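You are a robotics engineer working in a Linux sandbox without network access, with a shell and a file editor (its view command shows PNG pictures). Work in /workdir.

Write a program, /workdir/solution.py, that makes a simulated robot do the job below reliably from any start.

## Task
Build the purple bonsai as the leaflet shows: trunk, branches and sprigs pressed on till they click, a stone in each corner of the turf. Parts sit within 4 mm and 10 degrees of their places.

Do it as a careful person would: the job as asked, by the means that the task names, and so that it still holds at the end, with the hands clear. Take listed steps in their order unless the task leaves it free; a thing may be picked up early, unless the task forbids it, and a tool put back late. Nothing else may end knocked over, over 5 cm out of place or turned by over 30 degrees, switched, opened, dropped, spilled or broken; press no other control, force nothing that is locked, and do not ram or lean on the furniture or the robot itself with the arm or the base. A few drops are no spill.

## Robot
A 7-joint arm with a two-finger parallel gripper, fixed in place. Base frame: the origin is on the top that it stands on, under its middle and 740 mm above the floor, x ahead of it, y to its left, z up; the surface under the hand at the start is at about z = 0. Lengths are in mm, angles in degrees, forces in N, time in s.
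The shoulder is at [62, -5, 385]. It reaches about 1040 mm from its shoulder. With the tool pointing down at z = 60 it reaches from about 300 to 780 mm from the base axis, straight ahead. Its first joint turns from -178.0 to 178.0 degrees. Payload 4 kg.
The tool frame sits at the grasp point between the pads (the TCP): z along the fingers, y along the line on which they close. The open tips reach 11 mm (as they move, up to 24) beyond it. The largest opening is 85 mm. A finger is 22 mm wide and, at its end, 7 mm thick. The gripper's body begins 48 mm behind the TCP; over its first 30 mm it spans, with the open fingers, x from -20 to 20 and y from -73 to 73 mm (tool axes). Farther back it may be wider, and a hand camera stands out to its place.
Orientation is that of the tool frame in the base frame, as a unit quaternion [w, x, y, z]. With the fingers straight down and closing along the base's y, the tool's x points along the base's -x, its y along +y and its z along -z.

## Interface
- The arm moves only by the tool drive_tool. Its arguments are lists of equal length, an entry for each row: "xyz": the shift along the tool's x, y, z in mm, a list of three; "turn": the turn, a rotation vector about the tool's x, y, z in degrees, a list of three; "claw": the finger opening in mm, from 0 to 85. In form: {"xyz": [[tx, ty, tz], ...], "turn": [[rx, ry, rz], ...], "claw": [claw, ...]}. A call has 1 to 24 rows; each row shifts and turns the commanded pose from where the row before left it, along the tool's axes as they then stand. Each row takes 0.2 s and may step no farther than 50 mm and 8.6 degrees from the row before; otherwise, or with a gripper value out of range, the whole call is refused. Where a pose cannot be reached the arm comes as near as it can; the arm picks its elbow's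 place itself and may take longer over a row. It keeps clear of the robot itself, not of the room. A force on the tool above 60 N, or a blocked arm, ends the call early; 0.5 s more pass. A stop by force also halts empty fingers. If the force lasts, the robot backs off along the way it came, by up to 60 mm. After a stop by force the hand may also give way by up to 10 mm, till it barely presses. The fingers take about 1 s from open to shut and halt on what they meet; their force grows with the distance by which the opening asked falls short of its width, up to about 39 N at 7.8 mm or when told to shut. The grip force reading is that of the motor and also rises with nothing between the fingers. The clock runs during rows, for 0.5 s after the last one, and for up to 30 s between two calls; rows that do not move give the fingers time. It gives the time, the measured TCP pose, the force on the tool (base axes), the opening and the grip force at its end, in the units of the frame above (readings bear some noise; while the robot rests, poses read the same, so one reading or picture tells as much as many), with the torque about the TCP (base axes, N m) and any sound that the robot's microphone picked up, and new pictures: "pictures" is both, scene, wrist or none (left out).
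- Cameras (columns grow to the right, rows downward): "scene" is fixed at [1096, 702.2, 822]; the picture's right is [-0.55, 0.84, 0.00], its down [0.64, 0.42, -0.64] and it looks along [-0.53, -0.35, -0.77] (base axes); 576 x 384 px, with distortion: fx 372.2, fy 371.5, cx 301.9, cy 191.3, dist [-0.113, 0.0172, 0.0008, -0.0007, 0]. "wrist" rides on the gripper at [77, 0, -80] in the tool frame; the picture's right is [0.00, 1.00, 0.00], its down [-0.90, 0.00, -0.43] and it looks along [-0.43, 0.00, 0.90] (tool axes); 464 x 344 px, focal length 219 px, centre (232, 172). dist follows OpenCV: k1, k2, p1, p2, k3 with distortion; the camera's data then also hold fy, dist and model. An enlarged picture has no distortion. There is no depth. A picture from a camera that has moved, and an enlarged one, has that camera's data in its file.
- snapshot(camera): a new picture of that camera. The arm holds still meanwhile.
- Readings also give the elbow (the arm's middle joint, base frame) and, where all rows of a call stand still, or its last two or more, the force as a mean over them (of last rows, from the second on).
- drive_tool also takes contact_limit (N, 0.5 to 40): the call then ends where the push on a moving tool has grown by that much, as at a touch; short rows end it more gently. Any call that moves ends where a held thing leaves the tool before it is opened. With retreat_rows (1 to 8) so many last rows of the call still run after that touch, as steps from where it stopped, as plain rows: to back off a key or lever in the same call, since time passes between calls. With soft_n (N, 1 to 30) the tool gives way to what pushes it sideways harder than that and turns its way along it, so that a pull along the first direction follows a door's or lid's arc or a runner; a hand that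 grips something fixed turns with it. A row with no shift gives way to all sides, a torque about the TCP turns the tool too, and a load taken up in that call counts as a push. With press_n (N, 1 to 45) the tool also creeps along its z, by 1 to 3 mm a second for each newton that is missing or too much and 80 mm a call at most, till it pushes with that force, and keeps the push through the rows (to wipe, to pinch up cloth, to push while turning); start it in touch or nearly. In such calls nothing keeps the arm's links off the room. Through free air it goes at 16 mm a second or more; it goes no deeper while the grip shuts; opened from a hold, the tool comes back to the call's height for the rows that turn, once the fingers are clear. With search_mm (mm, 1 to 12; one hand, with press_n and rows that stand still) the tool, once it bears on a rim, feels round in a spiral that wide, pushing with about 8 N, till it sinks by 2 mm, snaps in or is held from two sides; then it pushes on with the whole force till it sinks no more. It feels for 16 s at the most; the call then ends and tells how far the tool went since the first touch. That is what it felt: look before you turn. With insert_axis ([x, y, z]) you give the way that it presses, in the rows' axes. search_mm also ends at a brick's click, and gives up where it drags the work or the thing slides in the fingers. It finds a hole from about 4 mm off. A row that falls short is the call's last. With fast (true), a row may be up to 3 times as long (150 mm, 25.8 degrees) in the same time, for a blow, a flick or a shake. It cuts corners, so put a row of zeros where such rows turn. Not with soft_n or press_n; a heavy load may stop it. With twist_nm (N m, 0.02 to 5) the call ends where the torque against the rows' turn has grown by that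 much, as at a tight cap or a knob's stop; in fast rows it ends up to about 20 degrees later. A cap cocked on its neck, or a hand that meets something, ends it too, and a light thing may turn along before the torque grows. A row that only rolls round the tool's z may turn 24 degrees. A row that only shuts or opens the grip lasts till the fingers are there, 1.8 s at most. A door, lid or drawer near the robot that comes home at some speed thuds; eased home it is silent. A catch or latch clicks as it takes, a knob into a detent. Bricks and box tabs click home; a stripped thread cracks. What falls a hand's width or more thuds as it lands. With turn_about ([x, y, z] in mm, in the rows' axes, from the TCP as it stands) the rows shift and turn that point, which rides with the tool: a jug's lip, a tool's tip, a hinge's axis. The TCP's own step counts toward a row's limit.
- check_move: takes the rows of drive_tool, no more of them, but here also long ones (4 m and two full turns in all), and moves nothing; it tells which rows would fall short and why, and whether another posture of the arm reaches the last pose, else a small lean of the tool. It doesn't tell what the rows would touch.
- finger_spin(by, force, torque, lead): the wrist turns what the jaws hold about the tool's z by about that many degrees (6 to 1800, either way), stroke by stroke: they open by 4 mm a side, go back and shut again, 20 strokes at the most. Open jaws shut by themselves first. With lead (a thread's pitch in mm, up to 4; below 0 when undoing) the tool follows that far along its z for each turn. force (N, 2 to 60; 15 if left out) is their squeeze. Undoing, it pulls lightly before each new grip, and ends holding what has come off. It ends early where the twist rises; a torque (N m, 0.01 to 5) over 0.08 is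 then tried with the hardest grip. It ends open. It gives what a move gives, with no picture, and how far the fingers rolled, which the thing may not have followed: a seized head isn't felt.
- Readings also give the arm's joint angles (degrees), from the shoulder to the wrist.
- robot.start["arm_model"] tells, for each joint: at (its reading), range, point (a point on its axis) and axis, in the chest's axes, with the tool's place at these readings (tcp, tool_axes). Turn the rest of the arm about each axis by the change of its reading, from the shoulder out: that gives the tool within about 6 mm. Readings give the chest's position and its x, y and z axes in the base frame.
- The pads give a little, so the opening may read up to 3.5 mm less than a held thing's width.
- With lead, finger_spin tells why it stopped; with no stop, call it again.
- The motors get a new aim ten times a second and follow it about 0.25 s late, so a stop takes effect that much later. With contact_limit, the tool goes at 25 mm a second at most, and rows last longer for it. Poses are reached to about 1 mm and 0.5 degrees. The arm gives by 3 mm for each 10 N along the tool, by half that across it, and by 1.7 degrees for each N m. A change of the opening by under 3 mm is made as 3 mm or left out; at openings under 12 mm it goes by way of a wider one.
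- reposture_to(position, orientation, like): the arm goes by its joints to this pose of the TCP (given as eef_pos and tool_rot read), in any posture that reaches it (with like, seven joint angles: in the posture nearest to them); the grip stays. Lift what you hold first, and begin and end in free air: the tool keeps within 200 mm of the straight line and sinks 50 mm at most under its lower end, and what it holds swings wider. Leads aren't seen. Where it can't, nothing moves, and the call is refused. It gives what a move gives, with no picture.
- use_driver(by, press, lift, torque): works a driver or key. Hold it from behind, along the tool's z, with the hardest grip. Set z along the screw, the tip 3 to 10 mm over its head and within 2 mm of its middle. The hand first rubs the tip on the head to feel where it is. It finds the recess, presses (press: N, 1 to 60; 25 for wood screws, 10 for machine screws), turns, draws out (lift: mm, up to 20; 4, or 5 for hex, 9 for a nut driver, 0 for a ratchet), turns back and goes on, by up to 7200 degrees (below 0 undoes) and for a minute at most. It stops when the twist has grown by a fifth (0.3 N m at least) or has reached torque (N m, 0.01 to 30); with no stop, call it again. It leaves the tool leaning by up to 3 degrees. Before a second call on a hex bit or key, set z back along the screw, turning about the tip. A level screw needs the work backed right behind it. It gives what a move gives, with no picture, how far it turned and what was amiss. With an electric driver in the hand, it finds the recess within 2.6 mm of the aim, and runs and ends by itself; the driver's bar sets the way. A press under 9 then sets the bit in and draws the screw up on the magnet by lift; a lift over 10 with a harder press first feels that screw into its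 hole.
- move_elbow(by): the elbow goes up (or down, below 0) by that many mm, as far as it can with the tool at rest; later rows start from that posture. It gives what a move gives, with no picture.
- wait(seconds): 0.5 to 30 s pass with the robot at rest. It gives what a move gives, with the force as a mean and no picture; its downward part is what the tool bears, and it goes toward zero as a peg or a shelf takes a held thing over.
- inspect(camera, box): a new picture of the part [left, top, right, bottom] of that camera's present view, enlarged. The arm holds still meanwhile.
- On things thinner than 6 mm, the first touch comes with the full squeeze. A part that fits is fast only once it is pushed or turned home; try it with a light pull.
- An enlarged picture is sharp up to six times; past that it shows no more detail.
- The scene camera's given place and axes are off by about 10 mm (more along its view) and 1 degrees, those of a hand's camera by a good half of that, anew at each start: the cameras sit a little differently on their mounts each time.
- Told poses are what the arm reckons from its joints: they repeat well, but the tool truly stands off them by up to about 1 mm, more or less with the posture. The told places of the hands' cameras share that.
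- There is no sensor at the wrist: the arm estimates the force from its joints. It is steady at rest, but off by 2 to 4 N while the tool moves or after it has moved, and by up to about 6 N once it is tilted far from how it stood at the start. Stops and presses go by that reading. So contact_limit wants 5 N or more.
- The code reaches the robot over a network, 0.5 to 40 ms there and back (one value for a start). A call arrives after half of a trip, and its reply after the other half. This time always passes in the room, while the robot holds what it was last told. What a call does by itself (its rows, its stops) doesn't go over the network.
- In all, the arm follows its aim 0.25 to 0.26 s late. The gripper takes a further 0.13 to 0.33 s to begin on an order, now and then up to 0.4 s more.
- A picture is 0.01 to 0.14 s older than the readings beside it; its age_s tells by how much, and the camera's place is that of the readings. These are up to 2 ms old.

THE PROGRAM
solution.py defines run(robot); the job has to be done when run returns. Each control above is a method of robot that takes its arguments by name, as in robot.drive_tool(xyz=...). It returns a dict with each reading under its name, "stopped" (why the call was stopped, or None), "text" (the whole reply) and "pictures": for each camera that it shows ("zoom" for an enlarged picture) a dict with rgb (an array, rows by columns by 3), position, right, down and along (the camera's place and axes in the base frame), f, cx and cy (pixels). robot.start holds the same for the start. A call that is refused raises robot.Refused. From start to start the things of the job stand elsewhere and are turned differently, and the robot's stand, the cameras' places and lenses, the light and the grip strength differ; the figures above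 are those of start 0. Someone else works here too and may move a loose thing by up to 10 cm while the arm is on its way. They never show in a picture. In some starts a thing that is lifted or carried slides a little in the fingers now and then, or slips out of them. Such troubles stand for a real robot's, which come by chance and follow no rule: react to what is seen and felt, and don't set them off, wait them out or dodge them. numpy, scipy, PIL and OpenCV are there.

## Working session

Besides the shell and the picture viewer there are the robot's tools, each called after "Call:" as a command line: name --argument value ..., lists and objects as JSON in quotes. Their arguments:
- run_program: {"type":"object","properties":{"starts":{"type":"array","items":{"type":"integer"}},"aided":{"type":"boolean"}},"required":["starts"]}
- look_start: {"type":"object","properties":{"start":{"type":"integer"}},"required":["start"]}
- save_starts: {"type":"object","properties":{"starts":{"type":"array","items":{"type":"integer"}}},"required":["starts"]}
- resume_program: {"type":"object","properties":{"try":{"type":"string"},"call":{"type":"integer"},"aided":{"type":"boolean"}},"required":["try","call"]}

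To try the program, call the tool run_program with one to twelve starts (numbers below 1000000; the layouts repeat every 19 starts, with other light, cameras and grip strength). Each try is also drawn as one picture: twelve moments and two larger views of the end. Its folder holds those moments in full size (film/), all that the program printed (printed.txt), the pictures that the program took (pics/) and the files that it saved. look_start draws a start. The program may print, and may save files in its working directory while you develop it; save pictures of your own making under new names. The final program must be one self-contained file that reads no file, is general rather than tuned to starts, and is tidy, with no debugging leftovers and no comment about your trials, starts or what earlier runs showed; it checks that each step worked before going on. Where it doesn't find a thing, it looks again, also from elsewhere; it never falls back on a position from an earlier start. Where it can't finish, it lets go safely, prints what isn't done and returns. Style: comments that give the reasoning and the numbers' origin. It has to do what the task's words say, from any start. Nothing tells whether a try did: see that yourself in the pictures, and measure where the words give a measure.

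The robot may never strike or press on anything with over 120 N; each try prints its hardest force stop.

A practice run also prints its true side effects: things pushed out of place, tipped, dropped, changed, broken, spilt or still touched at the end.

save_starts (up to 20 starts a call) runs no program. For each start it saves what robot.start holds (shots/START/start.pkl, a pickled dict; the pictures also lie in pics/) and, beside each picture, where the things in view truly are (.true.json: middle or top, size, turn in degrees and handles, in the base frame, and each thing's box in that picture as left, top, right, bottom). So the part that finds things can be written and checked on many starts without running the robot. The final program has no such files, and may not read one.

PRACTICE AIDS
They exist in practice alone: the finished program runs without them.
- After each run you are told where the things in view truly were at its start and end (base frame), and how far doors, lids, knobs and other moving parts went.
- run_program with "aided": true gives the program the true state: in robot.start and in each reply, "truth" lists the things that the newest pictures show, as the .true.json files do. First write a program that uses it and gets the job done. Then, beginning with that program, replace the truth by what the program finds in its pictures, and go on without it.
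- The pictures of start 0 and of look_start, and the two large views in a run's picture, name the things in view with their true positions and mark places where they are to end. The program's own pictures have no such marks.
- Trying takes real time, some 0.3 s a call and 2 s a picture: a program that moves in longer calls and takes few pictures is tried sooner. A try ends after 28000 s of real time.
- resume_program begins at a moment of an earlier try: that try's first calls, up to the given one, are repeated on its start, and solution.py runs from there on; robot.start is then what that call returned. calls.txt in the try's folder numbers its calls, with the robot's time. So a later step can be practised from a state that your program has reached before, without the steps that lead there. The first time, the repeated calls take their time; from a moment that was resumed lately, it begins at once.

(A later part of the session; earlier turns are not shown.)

```bash
cd /workdir && cat src/85_hold.py
```

```text
# ---------------------------------------------------------------- taking, holding and laying down

EASE = 5  # how much wider than a part the fingers open to leave it


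class Step:
    """One part's place on the planter or on its mate, and how far the peg or pin there goes into it."""

    def __init__(self, name, kind, place, depth=0.0, mate=None):
        self.name, self.kind, self.place, self.depth, self.mate = name, kind, place, depth, mate
        self.measured = None  # where the part is seen to sit: the pegs leave it about 3 degrees of play
        self.fast = kind is STONE  # whether it needs no more pressing
        # The ways to leave it there: a sprig is round, and the rim may keep the fingers from setting a stone quite down.
        # A stone is a little lopsided, and turns back by about 2 degrees as it settles.
        self.ways = level_poses([0, 0, 0], 5 if kind is SPRIG else 360)
        if kind is STONE:
            self.ways = pose(np.outer(np.arange(9), UP), rot(2 * UP))

    @property
    def seat(self):
        """The part's pose in the planter's frame. Each degree of the trunk's turn would put the outermost pin 2.4 mm
        off (140 mm from the trunk's peg, 100 from its branch's), so the branches use their own play to turn back."""
        if self.measured is not None:
            return self.measured
        if self.mate is None:
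            return self.place
        back = np.clip(-1.4 * azimuth_of(self.mate.seat[:3, 0]), -2, 2) if self.mate.kind is TRUNK else 0
        return self.mate.seat @ self.place @ pose(axes=rot(back * UP))


def leaflet_steps():
    """In the leaflet's order. Within one of its pictures the lower pins come first, while the hand has room there."""
    trunk = Step("trunk", TRUNK, TRUNK_SEAT, 17.4)
    branches = {colour: Step(BRANCHES[colour].name, BRANCHES[colour], pose(top, rot(azimuth * UP)), PEG_LENGTH, trunk)
                for colour, (top, azimuth) in STUBS.items()}
    steps = [*(Step(f"stone {k + 1}", STONE, place) for k, place in enumerate(STONE_PLACES)), trunk, *branches.values()]
    for mates in ((trunk, branches["blue"]), [branches["red"]], [branches["yellow"]]):
        sprigs = [Step(f"sprig {k + 1} on the {mate.name}", SPRIG, pose(pin), PIN_LENGTH, mate)
                  for mate in mates for k, pin in enumerate(mate.kind.pins)]
        steps += sorted(sprigs, key=lambda step: step.seat[2, 3])
    return steps


class Handler(Bench):
    def rate(self, poses, grips, obstacles, spare, **options):
        """Costs and postures (poses x grips) of the hand at a part that stands at one of these poses."""
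        tools = np.reshape(poses, (-1, 1, 4, 4)) @ grips["tool"]
        widths = np.broadcast_to(grips["width"], tools.shape[:2])
        cost, q = rate_grips(self.kin, obstacles, tools.reshape(-1, 4, 4), widths.ravel(), spare, self.arm.joints, **options)
        return cost.reshape(tools.shape[:2]), q.reshape(*tools.shape[:2], 7)

    def blindness(self, tools, q, seat, obstacles):
        """What it costs that the cameras cannot watch a sprig go on: the tree may hide the pin from the hand camera,
        the robot may hide it from the scene camera, or both may look the same way."""
        pin, scene = apply(seat, 6 * UP), self.arm.scene.pose[:3, 3]
        sights = unit(apply(shifted(tools, 20 * UP), self.arm.mount[:3, 3]) - pin)
        hidden = short_of(obstacles.ball_gap(pin + sights[:, None] * np.arange(20, 110, 8)[:, None], 0), 6)
        beam = Obstacles(obstacles.blocks[:1], chain_balls([(*pin, 0), (*scene, 0)], 10))
        blocked = short_of(np.minimum(beam.hand_gap(tools, 42), beam.arm_gap(self.kin, q)), 12)
        return 3 * np.minimum(hidden, 1) + 2 * np.minimum(blocked + short_of(angle_between(sights, scene - pin), 70), 1)

    def seat_costs(self, step, without):
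        """For each firm grip, the cost of putting the part in its place with it."""
        grips, stone, obstacles = step.kind.grips, step.kind is STONE, self.obstacles(without)
        seat = self.planter.pose @ step.seat @ (step.ways[-1] if stone else np.eye(4))
        options = dict(least=-1.5, upward=True) if step.kind is SPRIG else {}  # at need, the hand may graze leaves
        (cost,), (q,) = self.rate(seat, grips, obstacles, EASE, **options)
        if step.kind is SPRIG:  # grips that differ only by a turn about the stem serve alike
            cost += 1.2 * self.blindness(seat @ grips["tool"], q, seat, obstacles)
            family = np.unique(grips["tool"][:, 2].round(2) + 0.0, axis=0, return_inverse=True)[1].ravel()
            cost = np.array([cost[family == k].min() for k in range(family.max() + 1)])[family]
        return cost + grips["cost"]

    def way_out(self, part):
        """The direction in which to lift a part: straight up, unless something overhangs it or the table's edge is near."""
        ways, obstacles = np.vstack([UP, *(heading(np.arange(0, 360, 45.0), e) for e in (60, 35))]), self.obstacles(part)
        room = np.min([obstacles.load_gap(shifted(part.pose, far * ways), part.kind.balls) for far in (12, 25, LIFT)], 0)
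        brink = short_of(self.to_edge(part.middle + LIFT * ways), 110)
        return UP if part.on_peg else ways[np.argmin(short_of(room, 4) + 2 * brink - ways[:, 2])]

    def pick_costs(self, part, grips):
        """Grips like those that have failed on the part cost more."""
        cost, q = self.rate(part.pose, grips, self.obstacles(part), part.kind.spare,
                            least=0 if part.kind is STONE else 1.2, way=self.way_out(part))
        cost[0] += part.on_peg * np.maximum(off_axis(grips["tool"]) - 10, 0) / 4  # pinched far from its socket, it tends to jam
        for tool in part.tried:
            cost[0] += 4 * (norm(grips["tool"][:, :3, 3] - tool[:3, 3]) < 12) * (angle_between(grips["tool"][:, :3, 1], tool[:3, 1]) < 20)
        return cost[0], q[0]

    def spread_out(self, kind, rests, obstacles, count, propped=False):
        """These ways for a part to lie, turned every way on the places of the bare table that have the most room
        round them and are in easy reach, and what each costs for being near the table's edge or upside down. A branch
        may also be propped up all round the boards."""
        places = apply(self.table, block(np.arange(-540, 541, 20), np.arange(100, 500, 20), [0]))
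        room = cKDTree(obstacles.balls[obstacles.balls[:, 2] < 250, :2]).query(places[:, :2])[0]
        merit = np.minimum(room, 130) - 0.3 * np.maximum(np.abs(norm(places[:, :2] - self.kin.shoulder[:2]) - 560) - 120, 0)
        merit -= 60 * short_of(self.to_edge(places), 180)
        merit[obstacles.block_gap((places + 12 * UP)[:, None]) < 10] = -np.inf
        spots = np.array(distinct(pose(places[np.argsort(-merit)]), count, 55, 0))
        rests = (level_poses(spots[:, :3, 3], 30)[:, None] @ rests).reshape(-1, 4, 4)
        if kind in BRANCHES.values() and propped:
            for board in self.boards:
                edge = loop_balls(rounded(*(board.kind.core[-1, :2] - 18), 1, 0), 0, 45)[:, :3]
                rests = np.vstack([rests, board.pose @ level_poses(edge, 30) @ kind.propped])
            rests = rests[self.to_edge(rests[:, :3, 3]) > 70]
        rests = rests[obstacles.load_gap(shifted(rests, 9 * UP), kind.balls) > 6]
        return rests, 5 * short_of(self.to_edge(apply(rests, kind.middle)), 180) + 10 * upside_down(kind, rests)

    def locate(self, part):
        """Looks at a part from two sides, or more if its outline is not clear, and farther round if it is not there."""
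        DEV["tag"] = "locate"  # DEV
        kind, views, new = part.kind, [], None
        for elevations in ((88, 70, 55, 42), (88, 70, 55, 42), (55, 42, 30), (70, 55, 42)):
            self.vantage(part.middle, 230, views, elevations, steep=kind is STONE and not views)
            views.append(self.arm.look(part.middle, kind.reach + 55))
            if len(views) > 1:
                found = [p for p in self.take_stock(views, part.middle, kind.reach + 40, {SPRIG, STONE, kind}) if p.kind is kind]
                new = min(found, key=lambda p: norm(p.middle - part.middle), default=None) or self.confirm(part, views)
                if new is not None:
                    fit([new], new.views, (5, 3, 2, 1.2, 0.8, 0.6))
                    log("located match %.2f" % new.match, new.seen); note_truth(new)  # DEV
                    if new.match > 0.45 and new.seen > 15:
                        break
                elif len(views) > 2:
                    break
        self.loose = [other for other in self.loose if other is not part or other is new]
        if new is None:
            self.search(part.middle, kind.reach + 115)
            raise Trouble(f"the {kind.name} is not where it was")
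        new.tried = part.tried if norm(new.middle - part.middle) < 6 else []
        new.failures = part.failures
        return new

    def confirm(self, part, views):
        """The finders expect things to lie on something level. One that sits askew on the tree is only fitted anew."""
        part.views = self.screened(views, pot=False)
        fit([part], part.views, (6, 4, 3, 2, 1.2, 0.8))
        if part.match > 0.4 and part.seen > 15 or part.kind is SPRIG and presence(part, part.views) > 0.5:
            self.loose += [] if part in self.loose else [part]
            return part

    def search(self, middle, radius):
        DEV["tag"] = "search"  # DEV
        self.take_stock(self.look_round(middle, 350, radius + 15, 3), middle, radius, KIT)

    def plan_detour(self, part, seat_cost):
        """The ways to take a part and lay it down so that it can be taken better: grips, costs, postures,
        and the rests with their onward costs."""
        kind, obstacles = part.kind, self.obstacles(part)
        # A sprig is round, so once it is held it counts as pinched along its y.
        finals = some_best(np.where((kind is not SPRIG) | (np.abs(kind.grips["tool"][:, 1, 1]) > 0.99), seat_cost, np.inf), 80)
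        grips = {key: np.concatenate([kind.grips[key], column]) for key, column in loose_grips(self.kin, obstacles, part).items()}
        cost, q = self.pick_costs(part, grips)
        cost += grips["cost"]
        picks = some_best(cost, 60)
        if not len(picks) or not len(finals):
            raise Trouble(f"the {kind.name} is out of reach")
        grips, cost, q = subset(grips, picks), cost[picks], q[picks]
        held = dict(grips, tool=pose(axes=axis_turns(UP, (kind is SPRIG) * (90 - azimuth_of(grips["tool"][:, :3, 1])))) @ grips["tool"])
        ways = np.vstack([kind.rests, kind.on_edge]) if upside_down(kind, part.pose) else kind.rests
        for spots in (6, 35):
            rests, risk = self.spread_out(kind, ways, obstacles, spots, part.failures < 4)
            total = self.rate(rests, held, obstacles, EASE)[0] + cost
            useful = some_best(total.min(1) + risk, 300)
            rests, total = rests[useful], total[useful]
            lying = pose(rests[:, :3, 3], frame_zy(rests[:, :3, 2], np.cross(UP, rests[:, :3, 2]))) if kind is SPRIG else rests
            onward = (self.rate(lying, subset(kind.grips, finals), obstacles, kind.spare)[0] + seat_cost[finals]).min(1)
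            # A poor rest may still lead to a better one, the more likely the nearer it is.
            onward = np.minimum(onward, 20 + norm(rests[:, :3, 3] - self.kin.shoulder) / 100) + risk[useful]
            total = (total + onward[:, None]).min(0, initial=np.inf)
            if total.min() < 16:
                break
        DEV["held"] = held  # DEV
        return grips, total, q, rests, onward

    def choose(self, step):
        """The loose part that is easiest to bring to this step's place, and what each grip costs there."""
        kind = step.kind
        parts = [part for part in self.loose if part.kind is kind]
        if not parts:
            self.stock_in_doubt = True
            raise Trouble(f"no {kind.name} is to be found")
        parts = [part for part in parts if part.middle[2] > TURF and part.failures < 3][:1] or parts  # those are in the way
        seat_cost = self.seat_costs(step, parts[0] if len(parts) == 1 else None)
        costs = [self.pick_costs(part, kind.grips)[0] for part in parts]
        ranks = [min((cost + seat_cost).min(), cost.min() + 20, 35) + 4 * part.failures ** 2 for cost, part in zip(costs, parts)]
        log("ranks", np.array(ranks))  # DEV
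        return parts[np.argmin(ranks)], seat_cost

    def fetch(self, step):
        """Takes a part for this step, if need be by way of laying it down otherwise. Returns when it is held ready."""
        kind = step.kind
        for _ in range(4):
            part, seat_cost = self.choose(step)
            part = self.locate(part)
            part.failures += 1  # this counts against it for as long as it is not in its place
            cost, q = self.pick_costs(part, kind.grips)
            log("pick", np.isfinite(cost).sum(), "seat", np.isfinite(seat_cost).sum(), "both", np.isfinite(cost + seat_cost).sum(), "best %.1f" % (cost + seat_cost).min())  # DEV
            direct = cost + seat_cost
            if direct.min() > 9:
                grips, detour, detour_q, rests, onward = self.plan_detour(part, seat_cost)
                log("detour %.1f" % detour.min(initial=99), len(detour), len(rests))  # DEV
                if detour.min(initial=np.inf) + 3 < direct.min():
                    self.pick(part, grips, detour, detour_q, rough=kind is SPRIG)  # its crown may hide its stem
                    self.lay_down(rests, onward)
                    continue
            return self.pick(part, kind.grips, direct, q)
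        raise Trouble(f"the {kind.name} does not come to lie in a useful way")

    def grasp(self, part, grips, cost, q):
        """Shuts the fingers on a loose part with the cheapest grip that the arm can get to."""
        arm, kind = self.arm, part.kind
        arm.grip(grips["width"][np.argmin(cost)] + kind.spare)
        k = self.travel(q, way_back(part.pose @ grips["tool"]), cost, self.obstacles())
        if k is None:
            raise Trouble(f"the {kind.name} is out of reach")
        grip, width = grips["tool"][k], grips["width"][k]
        arm.grip(width + kind.spare)
        part.tried = part.tried + [grip]
        log("grip", k, "cost %.1f" % cost[k], "width", width, "z in part", grip[:3, 2], "at", grip[:3, 3], "z", (part.pose @ grip)[:3, 2])  # DEV
        DEV["tag"] = "before"  # DEV
        view = self.screened([arm.look(part.middle, kind.reach + 12)], pot=part.middle[2] < TURF)
        before = part.pose  # DEV
        if presence(part, view) < 0.3:
            raise Trouble(f"the {kind.name} has been moved")
        fit([part], part.views + view, (5, 3, 2, 1.2, 0.8, 0.6))
        log("sharpened %.1f %.1f" % gap(before, part.pose), "match %.2f" % part.match, part.seen); note_truth(part)  # DEV
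        at = part.pose @ grip
        at = shifted(at, max(2.0 - apply(at, hand_corners(width))[:, 2].min(), 0) * UP)
        arm.glide(at @ pose([0, 0, -38]), 15)
        if not arm.line(at, 5, contact_limit=7) or gap(arm.tool, at)[0] < 2.5:
            arm.grip(0)
            arm.rest()
            # The pads read up to 3.5 mm under a part's width, limbs are knotty, a crown gives and a stone may turn.
            if max(width - (14 if kind in (SPRIG, STONE) else 7), 3) < arm.opening < width + 7:
                self.loose.remove(part)
                self.held = Part(kind, inv(arm.tool) @ part.pose, hold_play(kind))
                self.held.held, self.held.width, self.held.failures = True, width, part.failures
                return
        arm.grip(width + kind.spare)
        arm.line(way_back(arm.aim), 12)
        raise Trouble(f"the fingers did not get round the {kind.name}")

    def width_held(self):
        """In steps of 3 mm, so that the few shapes of the hand can be kept. A crown springs back from the squeeze by
        nearly a third, to 42 mm or more."""
        opening = self.arm.opening
        if self.held.kind is SPRIG and opening > 20:
            opening = max(opening, min(1.25 * opening, 48), self.held.width, 42)
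        return 3 * np.ceil(opening / 3)

    def draw_off(self, part):
        """Rocked about its socket as it rises, a branch does not jam on its square peg. If it does, the board's 6 N
        hang on the hand; else the force reading ends within 2 N of half its former offset."""
        arm = self.arm
        at, offset = arm.aim, arm.force[2]
        for heights in np.arange(0, 16, 0.4).reshape(2, -1):
            arm.drive([nudged(at, np.r_[h * UP, 2.5 * heading(110 * h)], apply(part.pose, [0, 0, 6])) for h in heights])
        arm.line(shifted(at, 20 * UP), 3)
        log("drawn off %.1f" % (arm.force[2] - offset / 2))  # DEV
        if arm.force[2] - offset / 2 < -4:
            raise Trouble(f"the {part.kind.name} takes the board along")

    def pick(self, part, grips, cost, q, rough=False):
        arm = self.arm
        self.grasp(part, grips, cost, q)
        at = arm.aim
        try:
            if part.on_peg and part.kind is not SPRIG:
                self.draw_off(part)
            if arm.line(shifted(at, LIFT * self.way_out(part)), 5, contact_limit=25) and self.holding():
                raise Trouble(f"the {part.kind.name} does not come free")
            self.measure_held(rough)
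        except Trouble:
            if self.holding():  # what is badly held is not carried about
                arm.line(at, 3, contact_limit=8)
                self.let_go()
                self.loose.append(part)
            raise

    def holding(self):
        """Fingers that are told to shut end at 0 if nothing is between them."""
        self.arm.rest()
        return self.held is not None and self.arm.opening > 2.5

    def measure_held(self, rough=False):
        """Finds out how the part sits in the fingers now. If a rough idea will do, it need not be seen."""
        arm, held = self.arm, self.held
        if not self.holding():
            raise Trouble(f"the {held.kind.name} has slipped out of the fingers")
        DEV["tag"] = "held"  # DEV
        view = arm.look(apply(arm.tool, held.middle), held.kind.reach + 12)
        before = held.pose  # DEV
        found = find_in_hand(held, view, arm.opening)
        held.width = self.width_held()
        log("in hand", (held.pose - before)[:3, 3], rotvec(held.pose[:3, :3] @ before[:3, :3].T), "match %.2f" % held.match, held.seen); note_truth(held, arm.tool)  # DEV
        if not found and not rough:
            raise Trouble(f"the {held.kind.name} is not to be made out in the fingers")

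    def bring(self, goals, extra=0.0, on_pin=False):
        """Carries the held part over the best of these goals, and returns its number."""
        held, obstacles = self.held, self.obstacles()
        tools = goals.reshape(-1, 4, 4) @ inv(held.pose)
        cost, q = rate_grips(self.kin, obstacles, tools, np.full(len(tools), held.width), EASE, self.arm.joints, -2, upward=on_pin)
        cost += extra + (self.blindness(tools, q, goals[0], obstacles) if on_pin else 0)
        len(cost) and log("bring", np.sort(cost)[:4], np.argmin(cost), on_pin and self.blindness(tools, q, goals[0], obstacles)[np.argmin(cost)])  # DEV
        k = self.travel(q, shifted(tools, LIFT * UP), cost, obstacles)
        if k is None:
            raise NoWay(f"no way to carry the {held.kind.name} there")
        return k

    def let_go(self, upward=False):
        """Opens, backs off and shuts again, to feel whether the part has stayed behind."""
        arm, held = self.arm, self.held
        arm.grip(max(arm.opening, held.width - 3 * (held.kind is not SPRIG)) + EASE)
        arm.line(way_back(arm.aim, upward), 10)
        arm.grip(0)
        if self.holding():
            held.width += 6
            raise Trouble(f"the {held.kind.name} has stayed in the fingers")
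        self.held = None
        arm.grip(30)

    def bring_to_rest(self, rests, onward):
        """Carries the held part over one of these poses, or else over another in which it lies still. Failing that,
        it is to be set down as it hangs in the fingers. Returns the pose."""
        kind = self.held.kind
        hanging = kind.on_table(self.arm.tool[:3, :3] @ self.held.pose[:3, :3])
        for spots in (6, 35):
            (steady, risk), (askew, more) = (self.spread_out(kind, some, self.obstacles(), spots) for some in (kind.rests, hanging[None]))
            goals = np.array([*rests, *steady, *askew])
            with suppress(NoWay):
                return goals[self.bring(goals, np.r_[onward, 40 + risk, 46 + more])]
        raise Trouble(f"no room to lay the {kind.name} down")

    def lay_down(self, rests=(), onward=()):
        arm, held = self.arm, self.held
        rest = self.bring_to_rest(rests, onward)
        at = rest @ inv(held.pose)
        for _ in range(3):  # the force reading jumps as the arm sets off, and may stop it in mid air
            if not arm.line(shifted(at, -2 * UP), 3, contact_limit=6) or (arm.tool - at)[2, 3] < 3 or not self.holding():
                break
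        if not self.holding():
            raise Trouble(f"the {held.kind.name} has slipped out of the fingers")
        log("laid down at", (arm.tool - at)[:3, 3], rest[:3, 3], rest[:3, 2], "tilt %.0f" % angle_between(rest[:3, 2], UP))  # DEV
        part = Part(held.kind, arm.tool @ held.pose)
        part.failures = held.failures
        self.let_go()
        self.loose.append(part)

    def recover(self):
        """After a mishap: lays down what is still held, or looks for what has dropped."""
        if self.holding():
            self.arm.line(shifted(self.arm.tool, 25 * UP), 4, contact_limit=15)  # it may still be on a peg
            self.lay_down()
        elif self.held is not None:
            fallen, self.held = apply(self.arm.tool, self.held.middle), None
            self.stock_in_doubt = False  # the slip is what has stopped the arm
            self.arm.grip(30)
            self.search(fallen * [1, 1, 0] + 25 * UP, 200)


def upside_down(kind, poses):
    return (kind in BRANCHES.values()) & (poses[..., 2, 2] < -0.3)


def off_axis(tools):
    """How far from the socket's axis grips (in the part's frame) pinch it."""
    return norm(apply(tools, [0, 0, 15])[..., :2])


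def subset(grips, rows):
    return {key: column[rows] for key, column in grips.items()}


def some_best(cost, count):
    """Indices of finite costs: the best, and an even spread of the rest for variety."""
    order = np.argsort(cost)[:np.isfinite(cost).sum()]
    rest = order[count // 2:]
    return np.r_[order[:count // 2], rest[::max(2 * len(rest) // count, 1)]].astype(int)
```

```bash
cd /workdir && cat src/90_job.py
```

```text
# ---------------------------------------------------------------- building

FAULTS = (Trouble, ValueError, IndexError)  # the latter two come from fits that find nothing to go by
PATIENCE = 30  # how many mishaps are put right before the job is given up


class Guess:
    """The odds of where a held part's home truly is, from where the cameras put it. They err most along the hand
    camera's line of sight. Touches narrow it down: a peg slides in from 1 mm off, from 2.5 mm off it still gets
    2.2 mm deep into the socket's mouth, and from 7.5 mm off a pin misses a stem altogether."""

    AXIS = np.arange(-11, 11.1, 0.5)
    HOMES = block(AXIS, AXIS, AXIS).reshape(-1, len(AXIS), 3)  # places x heights

    def __init__(self, depth, sight, along, across):
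        self.flat = depth + 0.8  # the height over home at which the part's flat end is felt to bear on the peg
        spread = along ** 2 * np.outer(sight, sight) + np.diag([across, across, 1.2]) ** 2
        self.odds = (1 + np.sum(self.HOMES @ np.linalg.inv(spread) * self.HOMES, -1) / 6) ** -4.5

    def best(self):
        """The place that is most worth trying."""
        off = cdist(self.HOMES[:, 0], self.HOMES[:, 0])
        k = np.argmax((np.exp(-off ** 2) + 0.1 * (off < 2.5) - 0.3 * (off > 7.5)) @ self.odds.sum(1))
        return np.average(self.HOMES[k], 0, self.odds[off[k] < 1.5].sum(0))

    def stuck_at(self, place):
        off = norm(self.HOMES[..., :2] - place[:2])
        height = self.HOMES[..., 2] + self.flat - 2.2 * np.exp(-(off / 2.6) ** 8)
        self.odds *= (np.exp(-0.5 * ((place[2] - height) / 0.5) ** 2) * (off < 8.3) + 0.03) * (1 - 0.85 * np.exp(-off ** 4))

    def missed_at(self, place):
        self.odds *= (norm(self.HOMES[..., :2] - place[:2]) > 6.8) + 0.01


class Job(Handler):
    mishaps = 0

    def line_up(self, step, place):
        """Brings the held part 8 mm over its peg and measures both: the hand camera sees finely across its line of
        sight, the scene camera makes up for the rest. Returns the tool pose at which the part is home,
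        and a guess at its error."""
        arm, held, height = self.arm, self.held, step.depth + 8
        arm.glide(shifted(self.planter.pose @ place @ inv(held.pose), height * UP), 8)
        DEV["tag"] = "lineup"  # DEV
        radius = {SPRIG: 30, STONE: 70}.get(step.kind, 60)
        views = [arm.look(apply(self.planter.pose @ place, [0, 0, height]), radius, camera) for camera in ("wrist", "scene")]
        before = held.pose  # DEV
        save("lineup%d" % views[0].number, dict(held=held.pose, pivot=held.pivot, planter=self.planter.pose, place=place, step=step.name, built=[(s.name, s.measured) for s in self.built], opening=arm.opening, truth=DEV.get("truth")))  # DEV
        target, doubt = self.measure_mates(place, views, radius)
        log("line up: held", (held.pose - before)[:3, 3], rotvec(held.pose[:3, :3] @ before[:3, :3].T), "match %.2f" % held.match, held.seen_in, "target", ((target.pose - self.planter.pose) @ place)[:3, 3], "match %.2f" % target.match, target.seen_in, "doubt", doubt, "pic", views[0].number); note_truth(held, arm.tool)  # DEV
        sight = unit(arm.tool[:3, :3] @ (held.pose - arm.mount)[:3, 3])
        return (target.pose if target.match > 0.3 else self.planter.pose) @ place @ inv(held.pose), Guess(step.depth, sight, *doubt)

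    def measure_mates(self, place, views, radius):
        """Fits the held part and the tree: first as a whole, then only round the place, as each joint has some play.
        Returns the tree, and how far the two may be off along and across the hand camera's line of sight."""
        held, (wrist, scene) = self.held, views
        target = self.assembly((2, 2, 0.7, 0.2, 0.2, 0.7), place[:3, 3])

        def register(play, focus, reaches):
            """Lays the scene camera's picture on the tree as the hand camera has it. Returns whether they agree."""
            view, tree = scene.behind([held]), Body(target.shape, target.pose, pivot=target.pivot)
            view.play, tree.focus = play * SCENE_PLAY, focus
            fit([tree], [view], reaches)
            scene.pose, scene.play = view.fitted, SCENE_PLAY / 2
            log("   registered %.2f" % tree.match, tree.seen); DEV.setdefault("reg", []).append((tree.match, tree.seen))  # DEV
            return tree.match > 0.3 or tree.seen < 100

        fit_across([target], wrist.behind([held]), (5, 3, 2, 1.2))
        self.planter_in_doubt = not register(2, np.inf, (6, 4, 2.5, 1.5, 1))
        target.play, target.focus, held.play = 0.6 * target.play, radius, hold_play(held.kind)
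        if held.kind is not SPRIG:
            fit([held, target], views, (6, 5, 4, 3, 2, 1.2, 0.8, 0.6))
            return target, (3, 1.5)
        fit_across([held, target], wrist, (6, 5, 4, 3, 2, 1.2, 0.8, 0.6))
        register(1, 40, (3, 2, 1.2, 0.8, 0.6))
        shift = None if self.planter_in_doubt else find_stem(scene, held, wrist.pose[:3, 3])
        if shift is not None:
            target.pose = shifted(target.pose, -shift)
        return target, (3.5 if shift is None else 1.5, 0.6 if target.match > 0.3 and min(*held.seen_in, *target.seen_in) > 18 else 1.5)

    def touch_down(self, step, at):
        """Lowers the held part till it meets something, and sees whether a light push takes it on. Returns the tool's
        pose at the touch."""
        arm = self.arm
        arm.aim = arm.tool
        arm.glide(shifted(at, (step.depth + 3.5) * UP), 3)
        heights = np.r_[step.depth + np.arange(2, -4, -1), np.arange(step.depth - 5, -6, -2)]
        arm.drive([shifted(at, height * UP) for height in heights], contact_limit=6)
        touch = arm.tool
        log("touch at", (arm.tool - at)[:3, 3])  # DEV
        for force in (7, 11):  # it may only have met the socket's chamfer; while it sinks, it is on its way
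            if (arm.tool - at)[2, 3] > step.depth / 3 and arm.opening > 2.5 and (force == 7 or (touch - arm.tool)[2, 3] > 1.2):
                arm.push(force)
                log("pushed to", (arm.tool - at)[:3, 3])  # DEV
        return touch

    def enter(self, step, home, guess, wary):
        """Gets the held part onto its peg and, if the grip allows, presses it home. Returns whether it may be let go.
        While it bears on the peg's end, it is lifted and tried a little aside: rubbing would drag the planter or tip
        the part. A sprig that is all the way down and stands a full push with no click is on the twig beside its pin."""
        arm, clicks, sprig, unloaded = self.arm, self.arm.clicks, step.kind is SPRIG, self.arm.force[2]
        for _ in range(10):
            aside = guess.best()
            log("aimed", aside)  # DEV
            at = shifted(home, aside)
            touch = self.touch_down(step, at)
            if arm.clicks == clicks and not self.holding():
                raise Trouble(f"the {step.kind.name} has slipped out of the fingers")
            height, slid = (arm.tool - at)[2, 3], False
            on = arm.clicks > clicks or -4 < height < 0.55 * step.depth and (not sprig or norm(aside[:2]) < 2 or self.sits(step))
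            if on and (sprig or off_axis(inv(self.held.pose)) < 16.5):  # as by the trunk's stem; from farther out a press would tilt it
                slid = arm.press((9, 13, 17, 22, 28), clicks, min(arm.tool[2, 3] - 3.5, at[2, 3] - 2.5))
            step.fast, on = arm.clicks > clicks, on and (not sprig or slid or height > 1.5)
            if step.fast or on and not (sprig and wary) and self.sits(step):
                return True
            if height > 0.55 * step.depth:
                arm.line(shifted(arm.aim, max(step.depth + 5 - height, 5) * UP), 4)
                guess.stuck_at((touch - home)[:3, 3])
                continue
            if self.jams(step.depth + 5 - (arm.tool - at)[2, 3], unloaded):
                return True
            if on:
                break
            guess.missed_at((touch - home)[:3, 3])
        return False

    def jams(self, rise, unloaded):
        """Lifts the held part, unless it jams on its peg: from 12 N on, a pull would tip the planter. The force
        reading wanders by 4 N, and each stage of 5 mm adds 10 N at most."""
        arm, low = self.arm, self.arm.aim
        for height in np.linspace(0, rise, int(np.ceil(rise / 5)) + 1)[1:]:
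            arm.line(shifted(low, height * UP), 2.5)
            if arm.force[2] < unloaded - 7:
                log("JAMS", height, unloaded)  # DEV
                arm.line(arm.tool, 2)
                return True
        return False

    def sits(self, step):
        """Whether the held part, which has not clicked, is on its peg. The hand sinks just as far if a branch tips in
        the fingers, or if a sprig slides down beside its pin and leaves the green bare."""
        DEV["tag"] = "sits"  # DEV
        arm, held, seat = self.arm, self.held, self.planter.pose @ step.seat
        if step.kind is SPRIG:
            pin = apply(seat, np.outer((5, 7, 9), UP))
            shown = [arm.look(pin[1], 30, camera).probe("green", pin, 2.5).mean() for camera in ("wrist", "scene")]
            log("pin shows", shown)  # DEV
            return max(shown) < 0.2
        found = find_in_hand(held, arm.look(apply(arm.tool, held.middle), held.kind.reach + 12), arm.opening)
        log("sits", found, "%.1f %.1f" % gap(arm.tool @ held.pose, seat))  # DEV
        return not found or np.all(np.less(gap(arm.tool @ held.pose, seat), (step.depth - 3, 12)))

    def approach(self, step, costs):
        """Carries the held part over its place, and returns which of the step's ways it is to be left in."""
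        self.watch_planter()
        for _ in range(2):  # a part that has slid in the fingers on the way wants another pose of the hand
            before = self.held.pose
            way = self.bring(self.planter.pose @ step.seat @ step.ways, costs, step.kind is SPRIG)
            self.measure_held(rough=step.kind is SPRIG)  # it was seen after the pick, and touch can make up for a little
            if np.all(np.less(gap(before, self.held.pose), (4, 6))):
                break
        return step.ways[way]

    def put(self, step):
        """Leaves the held part in its place. If a sprig will not go on, the hand comes from another side, where the
        cameras err otherwise. With no click, it is let go only where they can see that it is on."""
        arm, costs = self.arm, 2 * step.ways[:, 2, 3]
        for tries in range(3):
            way = self.approach(step, costs)
            home, guess = self.line_up(step, step.seat @ way)
            if step.kind is STONE:
                arm.aim = arm.tool
                arm.line(shifted(home, -0.8 * UP), 2, contact_limit=10)  # let go in the air, it spins
                log("stone left at", (arm.tool - home)[:3, 3], way[2, 3])  # DEV
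                break
            blind = self.blindness(home[None], arm.joints[None], self.planter.pose @ step.seat, self.obstacles())[0] > 2
            if self.enter(step, home, guess, wary=tries == 0 or blind):
                break
            arm.line(shifted(arm.aim, (home[2, 3] + LIFT - arm.aim[2, 3]) * UP), 4)
            self.measure_held(rough=step.kind is SPRIG)
            costs = costs + 5 * short_of(angle_between(step.ways[:, :3, 0], way[:3, 0]), 60)
        else:
            raise Trouble(f"the {step.name} does not go on")
        self.let_go(upward=step.kind is SPRIG)
        self.built.append(step)

    def slipped_over(self, step):
        """Whether the fingers have lost a part over its peg. The arm goes on for a quarter of a second after that."""
        if self.held is None or step.kind is STONE or self.holding():
            return False
        off = (self.arm.tool @ self.held.pose - self.planter.pose @ step.seat)[:3, 3]
        return norm(off[:2]) < 35 and off[2] < 2 * LIFT

    def claim(self, step):
        """Checks whether a part has dropped into its place. If so, a click that no other part accounts for was its own."""
        self.built.append(step)
        self.check(step)
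        step.fast = self.arm.clicks > sum(other.fast for other in self.built if other.kind is not STONE)

    def restock(self, step):
        """Finds all the parts anew. One that is missing, or is found at this step's peg, may sit on it already."""
        self.survey()
        seated = Part(step.kind, self.planter.pose @ step.seat)
        if step.kind is not STONE:
            self.loose = [part for part in self.loose if part.kind is not step.kind or not part.is_at(seated)]
            if self.count(step.kind) < KIT[step.kind]:
                self.claim(step)

    def press_from_above(self, step):
        """The pads slide on a smooth part from about 20 N on. Fingertips that stand on it need no friction."""
        arm, presses, clicks = self.arm, step.kind.presses, self.arm.clicks
        width, obstacles = presses["width"][0], self.obstacles()
        opening = width + 8 * (width > 0)
        tools = shifted(self.planter.pose @ step.seat @ presses["tool"], 5 * UP)
        cost, q = rate_grips(self.kin, obstacles, tools, np.full(len(tools), opening), 0, arm.joints, 0)
        cost += presses["cost"]
        log("presses", np.sort(cost)[:4], np.argmin(cost))  # DEV
        arm.grip(opening)
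        k = self.travel(q, way_back(tools), cost, obstacles)
        if k is None:
            raise Trouble(f"the {step.name} cannot be reached from above")
        arm.glide(tools[k] @ pose([0, 0, -15]), 12)
        arm.line(tools[k], 3, contact_limit=10)
        if width:  # shut any sooner or any farther, the fingers would ride up on a limb and tilt it
            arm.grip(width + 3)
            arm.push(8)
            arm.grip(width - 1 if width > 12 else 0)
        arm.press((8, 14, 20, 27, 35, 45), clicks, arm.tool[2, 3] - 12)
        step.fast = arm.clicks > clicks
        arm.grip(opening)
        arm.line(way_back(arm.aim), 18)

    def check(self, step, limits=(3, 5)):
        """Measures a part against the planter: a stone to see that it is in its place, a trunk or a branch because
        its turn matters for the parts that go on it. What is not there counts as loose again. Of the 4 mm and
        10 degrees that are allowed, the limits keep some for the error of measuring."""
        DEV["tag"] = "after"  # DEV
        kind, views = step.kind, []
        # From over 50 degrees up, a sprig's crown hides its stem.
        aim, elevations = (10 * UP, (40, 30, 20)) if kind is SPRIG else (kind.middle, (88, 70, 55))
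        middle = apply(self.planter.pose @ step.seat, aim)
        play = (3, 3, 0.3, 0.5, 0.5, 8) if kind is STONE else (0.6, 0.6, 0.6, 0.7, 0.7, 2) if step.fast else (1, 1, 4, 2, 2, 2)
        for count in range(4):
            self.vantage(middle, 250, views, elevations, steep=kind is STONE and not views)
            views.append(self.arm.look(middle, kind.reach + 55))
            if count:
                part = Part(kind, self.planter.pose @ step.seat, play)
                self.built.remove(step)
                part.pivot, base = np.zeros(3), self.assembly((2, 2, 0.3, 0.05, 0.05, 1))
                part.views = self.screened(views, pot=False)
                self.built.append(step)
                fit([part, base], views, (6, 4, 3, 2, 1.2, 0.8, 0.6))
                seen = inv(base.pose) @ part.pose
                log("check", (seen - step.seat)[:3, 3], rotvec(seen[:3, :3] @ step.seat[:3, :3].T), "match %.2f %.2f" % (part.match, base.match), "presence %.2f" % presence(part, part.views), "base", (base.pose - self.planter.pose)[:3, 3]); note_truth(part)  # DEV
                if base.match < 0.3:
                    self.follow_planter(views)
                elif part.match > 0.4:
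                    break
        if not step.fast:  # till it is pressed, it may stand some way up its peg
            seen = shifted(seen, -np.clip((seen - step.seat)[2, 3], 0, step.depth / 2) * UP)
        placed = np.all(np.less(gap(seen, step.seat), limits if kind is STONE else (3.2, 6.5)))
        shown = presence(part, part.views)
        if placed and part.match > max(0.37 - 0.4 * shown, 0.2):  # amid the tree, one of the two signs may be weak
            if step.fast and kind in BLACK_KINDS:
                step.measured = seen
                if base.match > 0.45:
                    self.planter.pose = base.pose
                    self.tune_scene()
        elif kind is STONE or not step.fast or kind is SPRIG and shown < -0.2:
            self.built.remove(step)
            step.fast = kind is STONE
            self.loose.append(Part(kind, part.pose))
            raise Trouble(f"the {step.name} is not in its place")

    def review(self):
        """Looks over the whole tree: a falling part may have moved a stone, or the hand may have brushed a sprig off."""
        DEV["tag"] = "review"  # DEV
        views = self.look_round(apply(self.planter.pose, [0, 0, 200]), 330, 170, 3, (55, 42, 30))
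        self.follow_planter(views)
        for step, part in list(zip(self.built, self.tree())):
            if step.kind is SPRIG:  # DEV
                log("review", step.name, "%.2f" % presence(part, views))  # DEV
            if step.kind is STONE or step.kind is SPRIG and presence(part, views) < 0.3:
                self.attempt(self.check, step, (3.8, 8.5), tries=1)

    def fit_on(self, step):
        """Does what is left to do of a step."""
        if step not in self.built and (self.stock_in_doubt or any(self.count(kind) < self.counted[kind] for kind in KIT)):
            self.restock(step)
        if step not in self.built:
            self.fetch(step)
            dump(self, "held%d" % len(self.built))  # DEV
            try:
                self.put(step)
            except Trouble:
                if not self.slipped_over(step):
                    raise
                self.let_go(upward=step.kind is SPRIG)
                self.claim(step)
        if not step.fast:
            dump(self, "set%d" % len(self.built))  # DEV
            self.press_from_above(step)
        if step.kind is not SPRIG or not step.fast:
            self.check(step)
        if not step.fast:
            raise Trouble(f"the {step.name} does not click")

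    def attempt(self, action, *arguments, tries=6):
        """Tries an action till it works, putting right what goes wrong in between."""
        for _ in range(tries):
            try:
                self.recover()
                return action(*arguments)
            except FAULTS as trouble:
                log("TROUBLE", trouble); isinstance(trouble, Trouble) or log(traceback.format_exc())  # DEV
                self.surveyed and dump(self, "trouble%d" % self.mishaps)  # DEV
                self.stock_in_doubt |= isinstance(trouble, Blocked)  # something is not where it is thought to be
                self.mishaps += 1
                if self.mishaps >= PATIENCE:
                    raise

    def left(self, steps):
        return [step for step in steps if not (step in self.built and step.fast)]

    def build(self, steps):
        """A step that will not work is tried again in the next round, when the table is clearer."""
        if RESUME: self.attempt = lambda *a, f=self.attempt, **k: delattr(self, "attempt")  # DEV
        self.attempt(lambda: self.survey(self.calibrate()), tries=3)
        if not self.counted:
            raise Trouble("the parts are not to be found")
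        dump(self, "bench")  # DEV
        for _ in range(3):
            for step in self.left(steps):
                if steps.index(step) > STOP: return  # DEV
                if steps.index(step) in SKIP: continue  # DEV
                if step.mate is None or not self.left([step.mate]):
                    log("=====", step.name)  # DEV
                    self.attempt(self.fit_on, step)
                    dump(self, "done%d" % steps.index(step))  # DEV
            self.attempt(self.review, tries=2)
            if SKIP: return  # DEV
            if not self.left(steps):
                return

    def leave(self):
        """Empties the hand and takes it well away from the tree."""
        try:
            if self.holding():
                self.lay_down()
            self.held = None
            self.vantage(apply(self.planter.pose, [0, 0, 150]), 400)
        except FAULTS:
            if self.holding():  # set it down right here
                self.arm.line(shifted(self.arm.aim, -self.arm.aim[2, 3] * UP), contact_limit=5)
                self.let_go()


def run(robot):
    DEV["robot"] = robot; DEV["start"] = robot.start  # DEV
    if RESUME: robot = Resumed(robot)  # DEV
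    steps, job = leaflet_steps(), Job(robot)
    if RESUME: job = load(robot.real, RESUME, steps)  # DEV
    HOOK(job, steps)  # DEV
    try:
        job.build(steps)
    except FAULTS as trouble:
        print("Stopped:", trouble)
    except Exception as e: print(repr(e)); log(traceback.format_exc())  # DEV
    save("views", DEV["views"])  # DEV
    if job.surveyed:
        with suppress(*FAULTS):
            job.leave()
    left = [step.name for step in job.left(steps)]
    print(len(left), "left,", job.mishaps, "mishaps"); return  # DEV
    print("Not done: " + ", ".join(left) if left else "The bonsai is built.")
```

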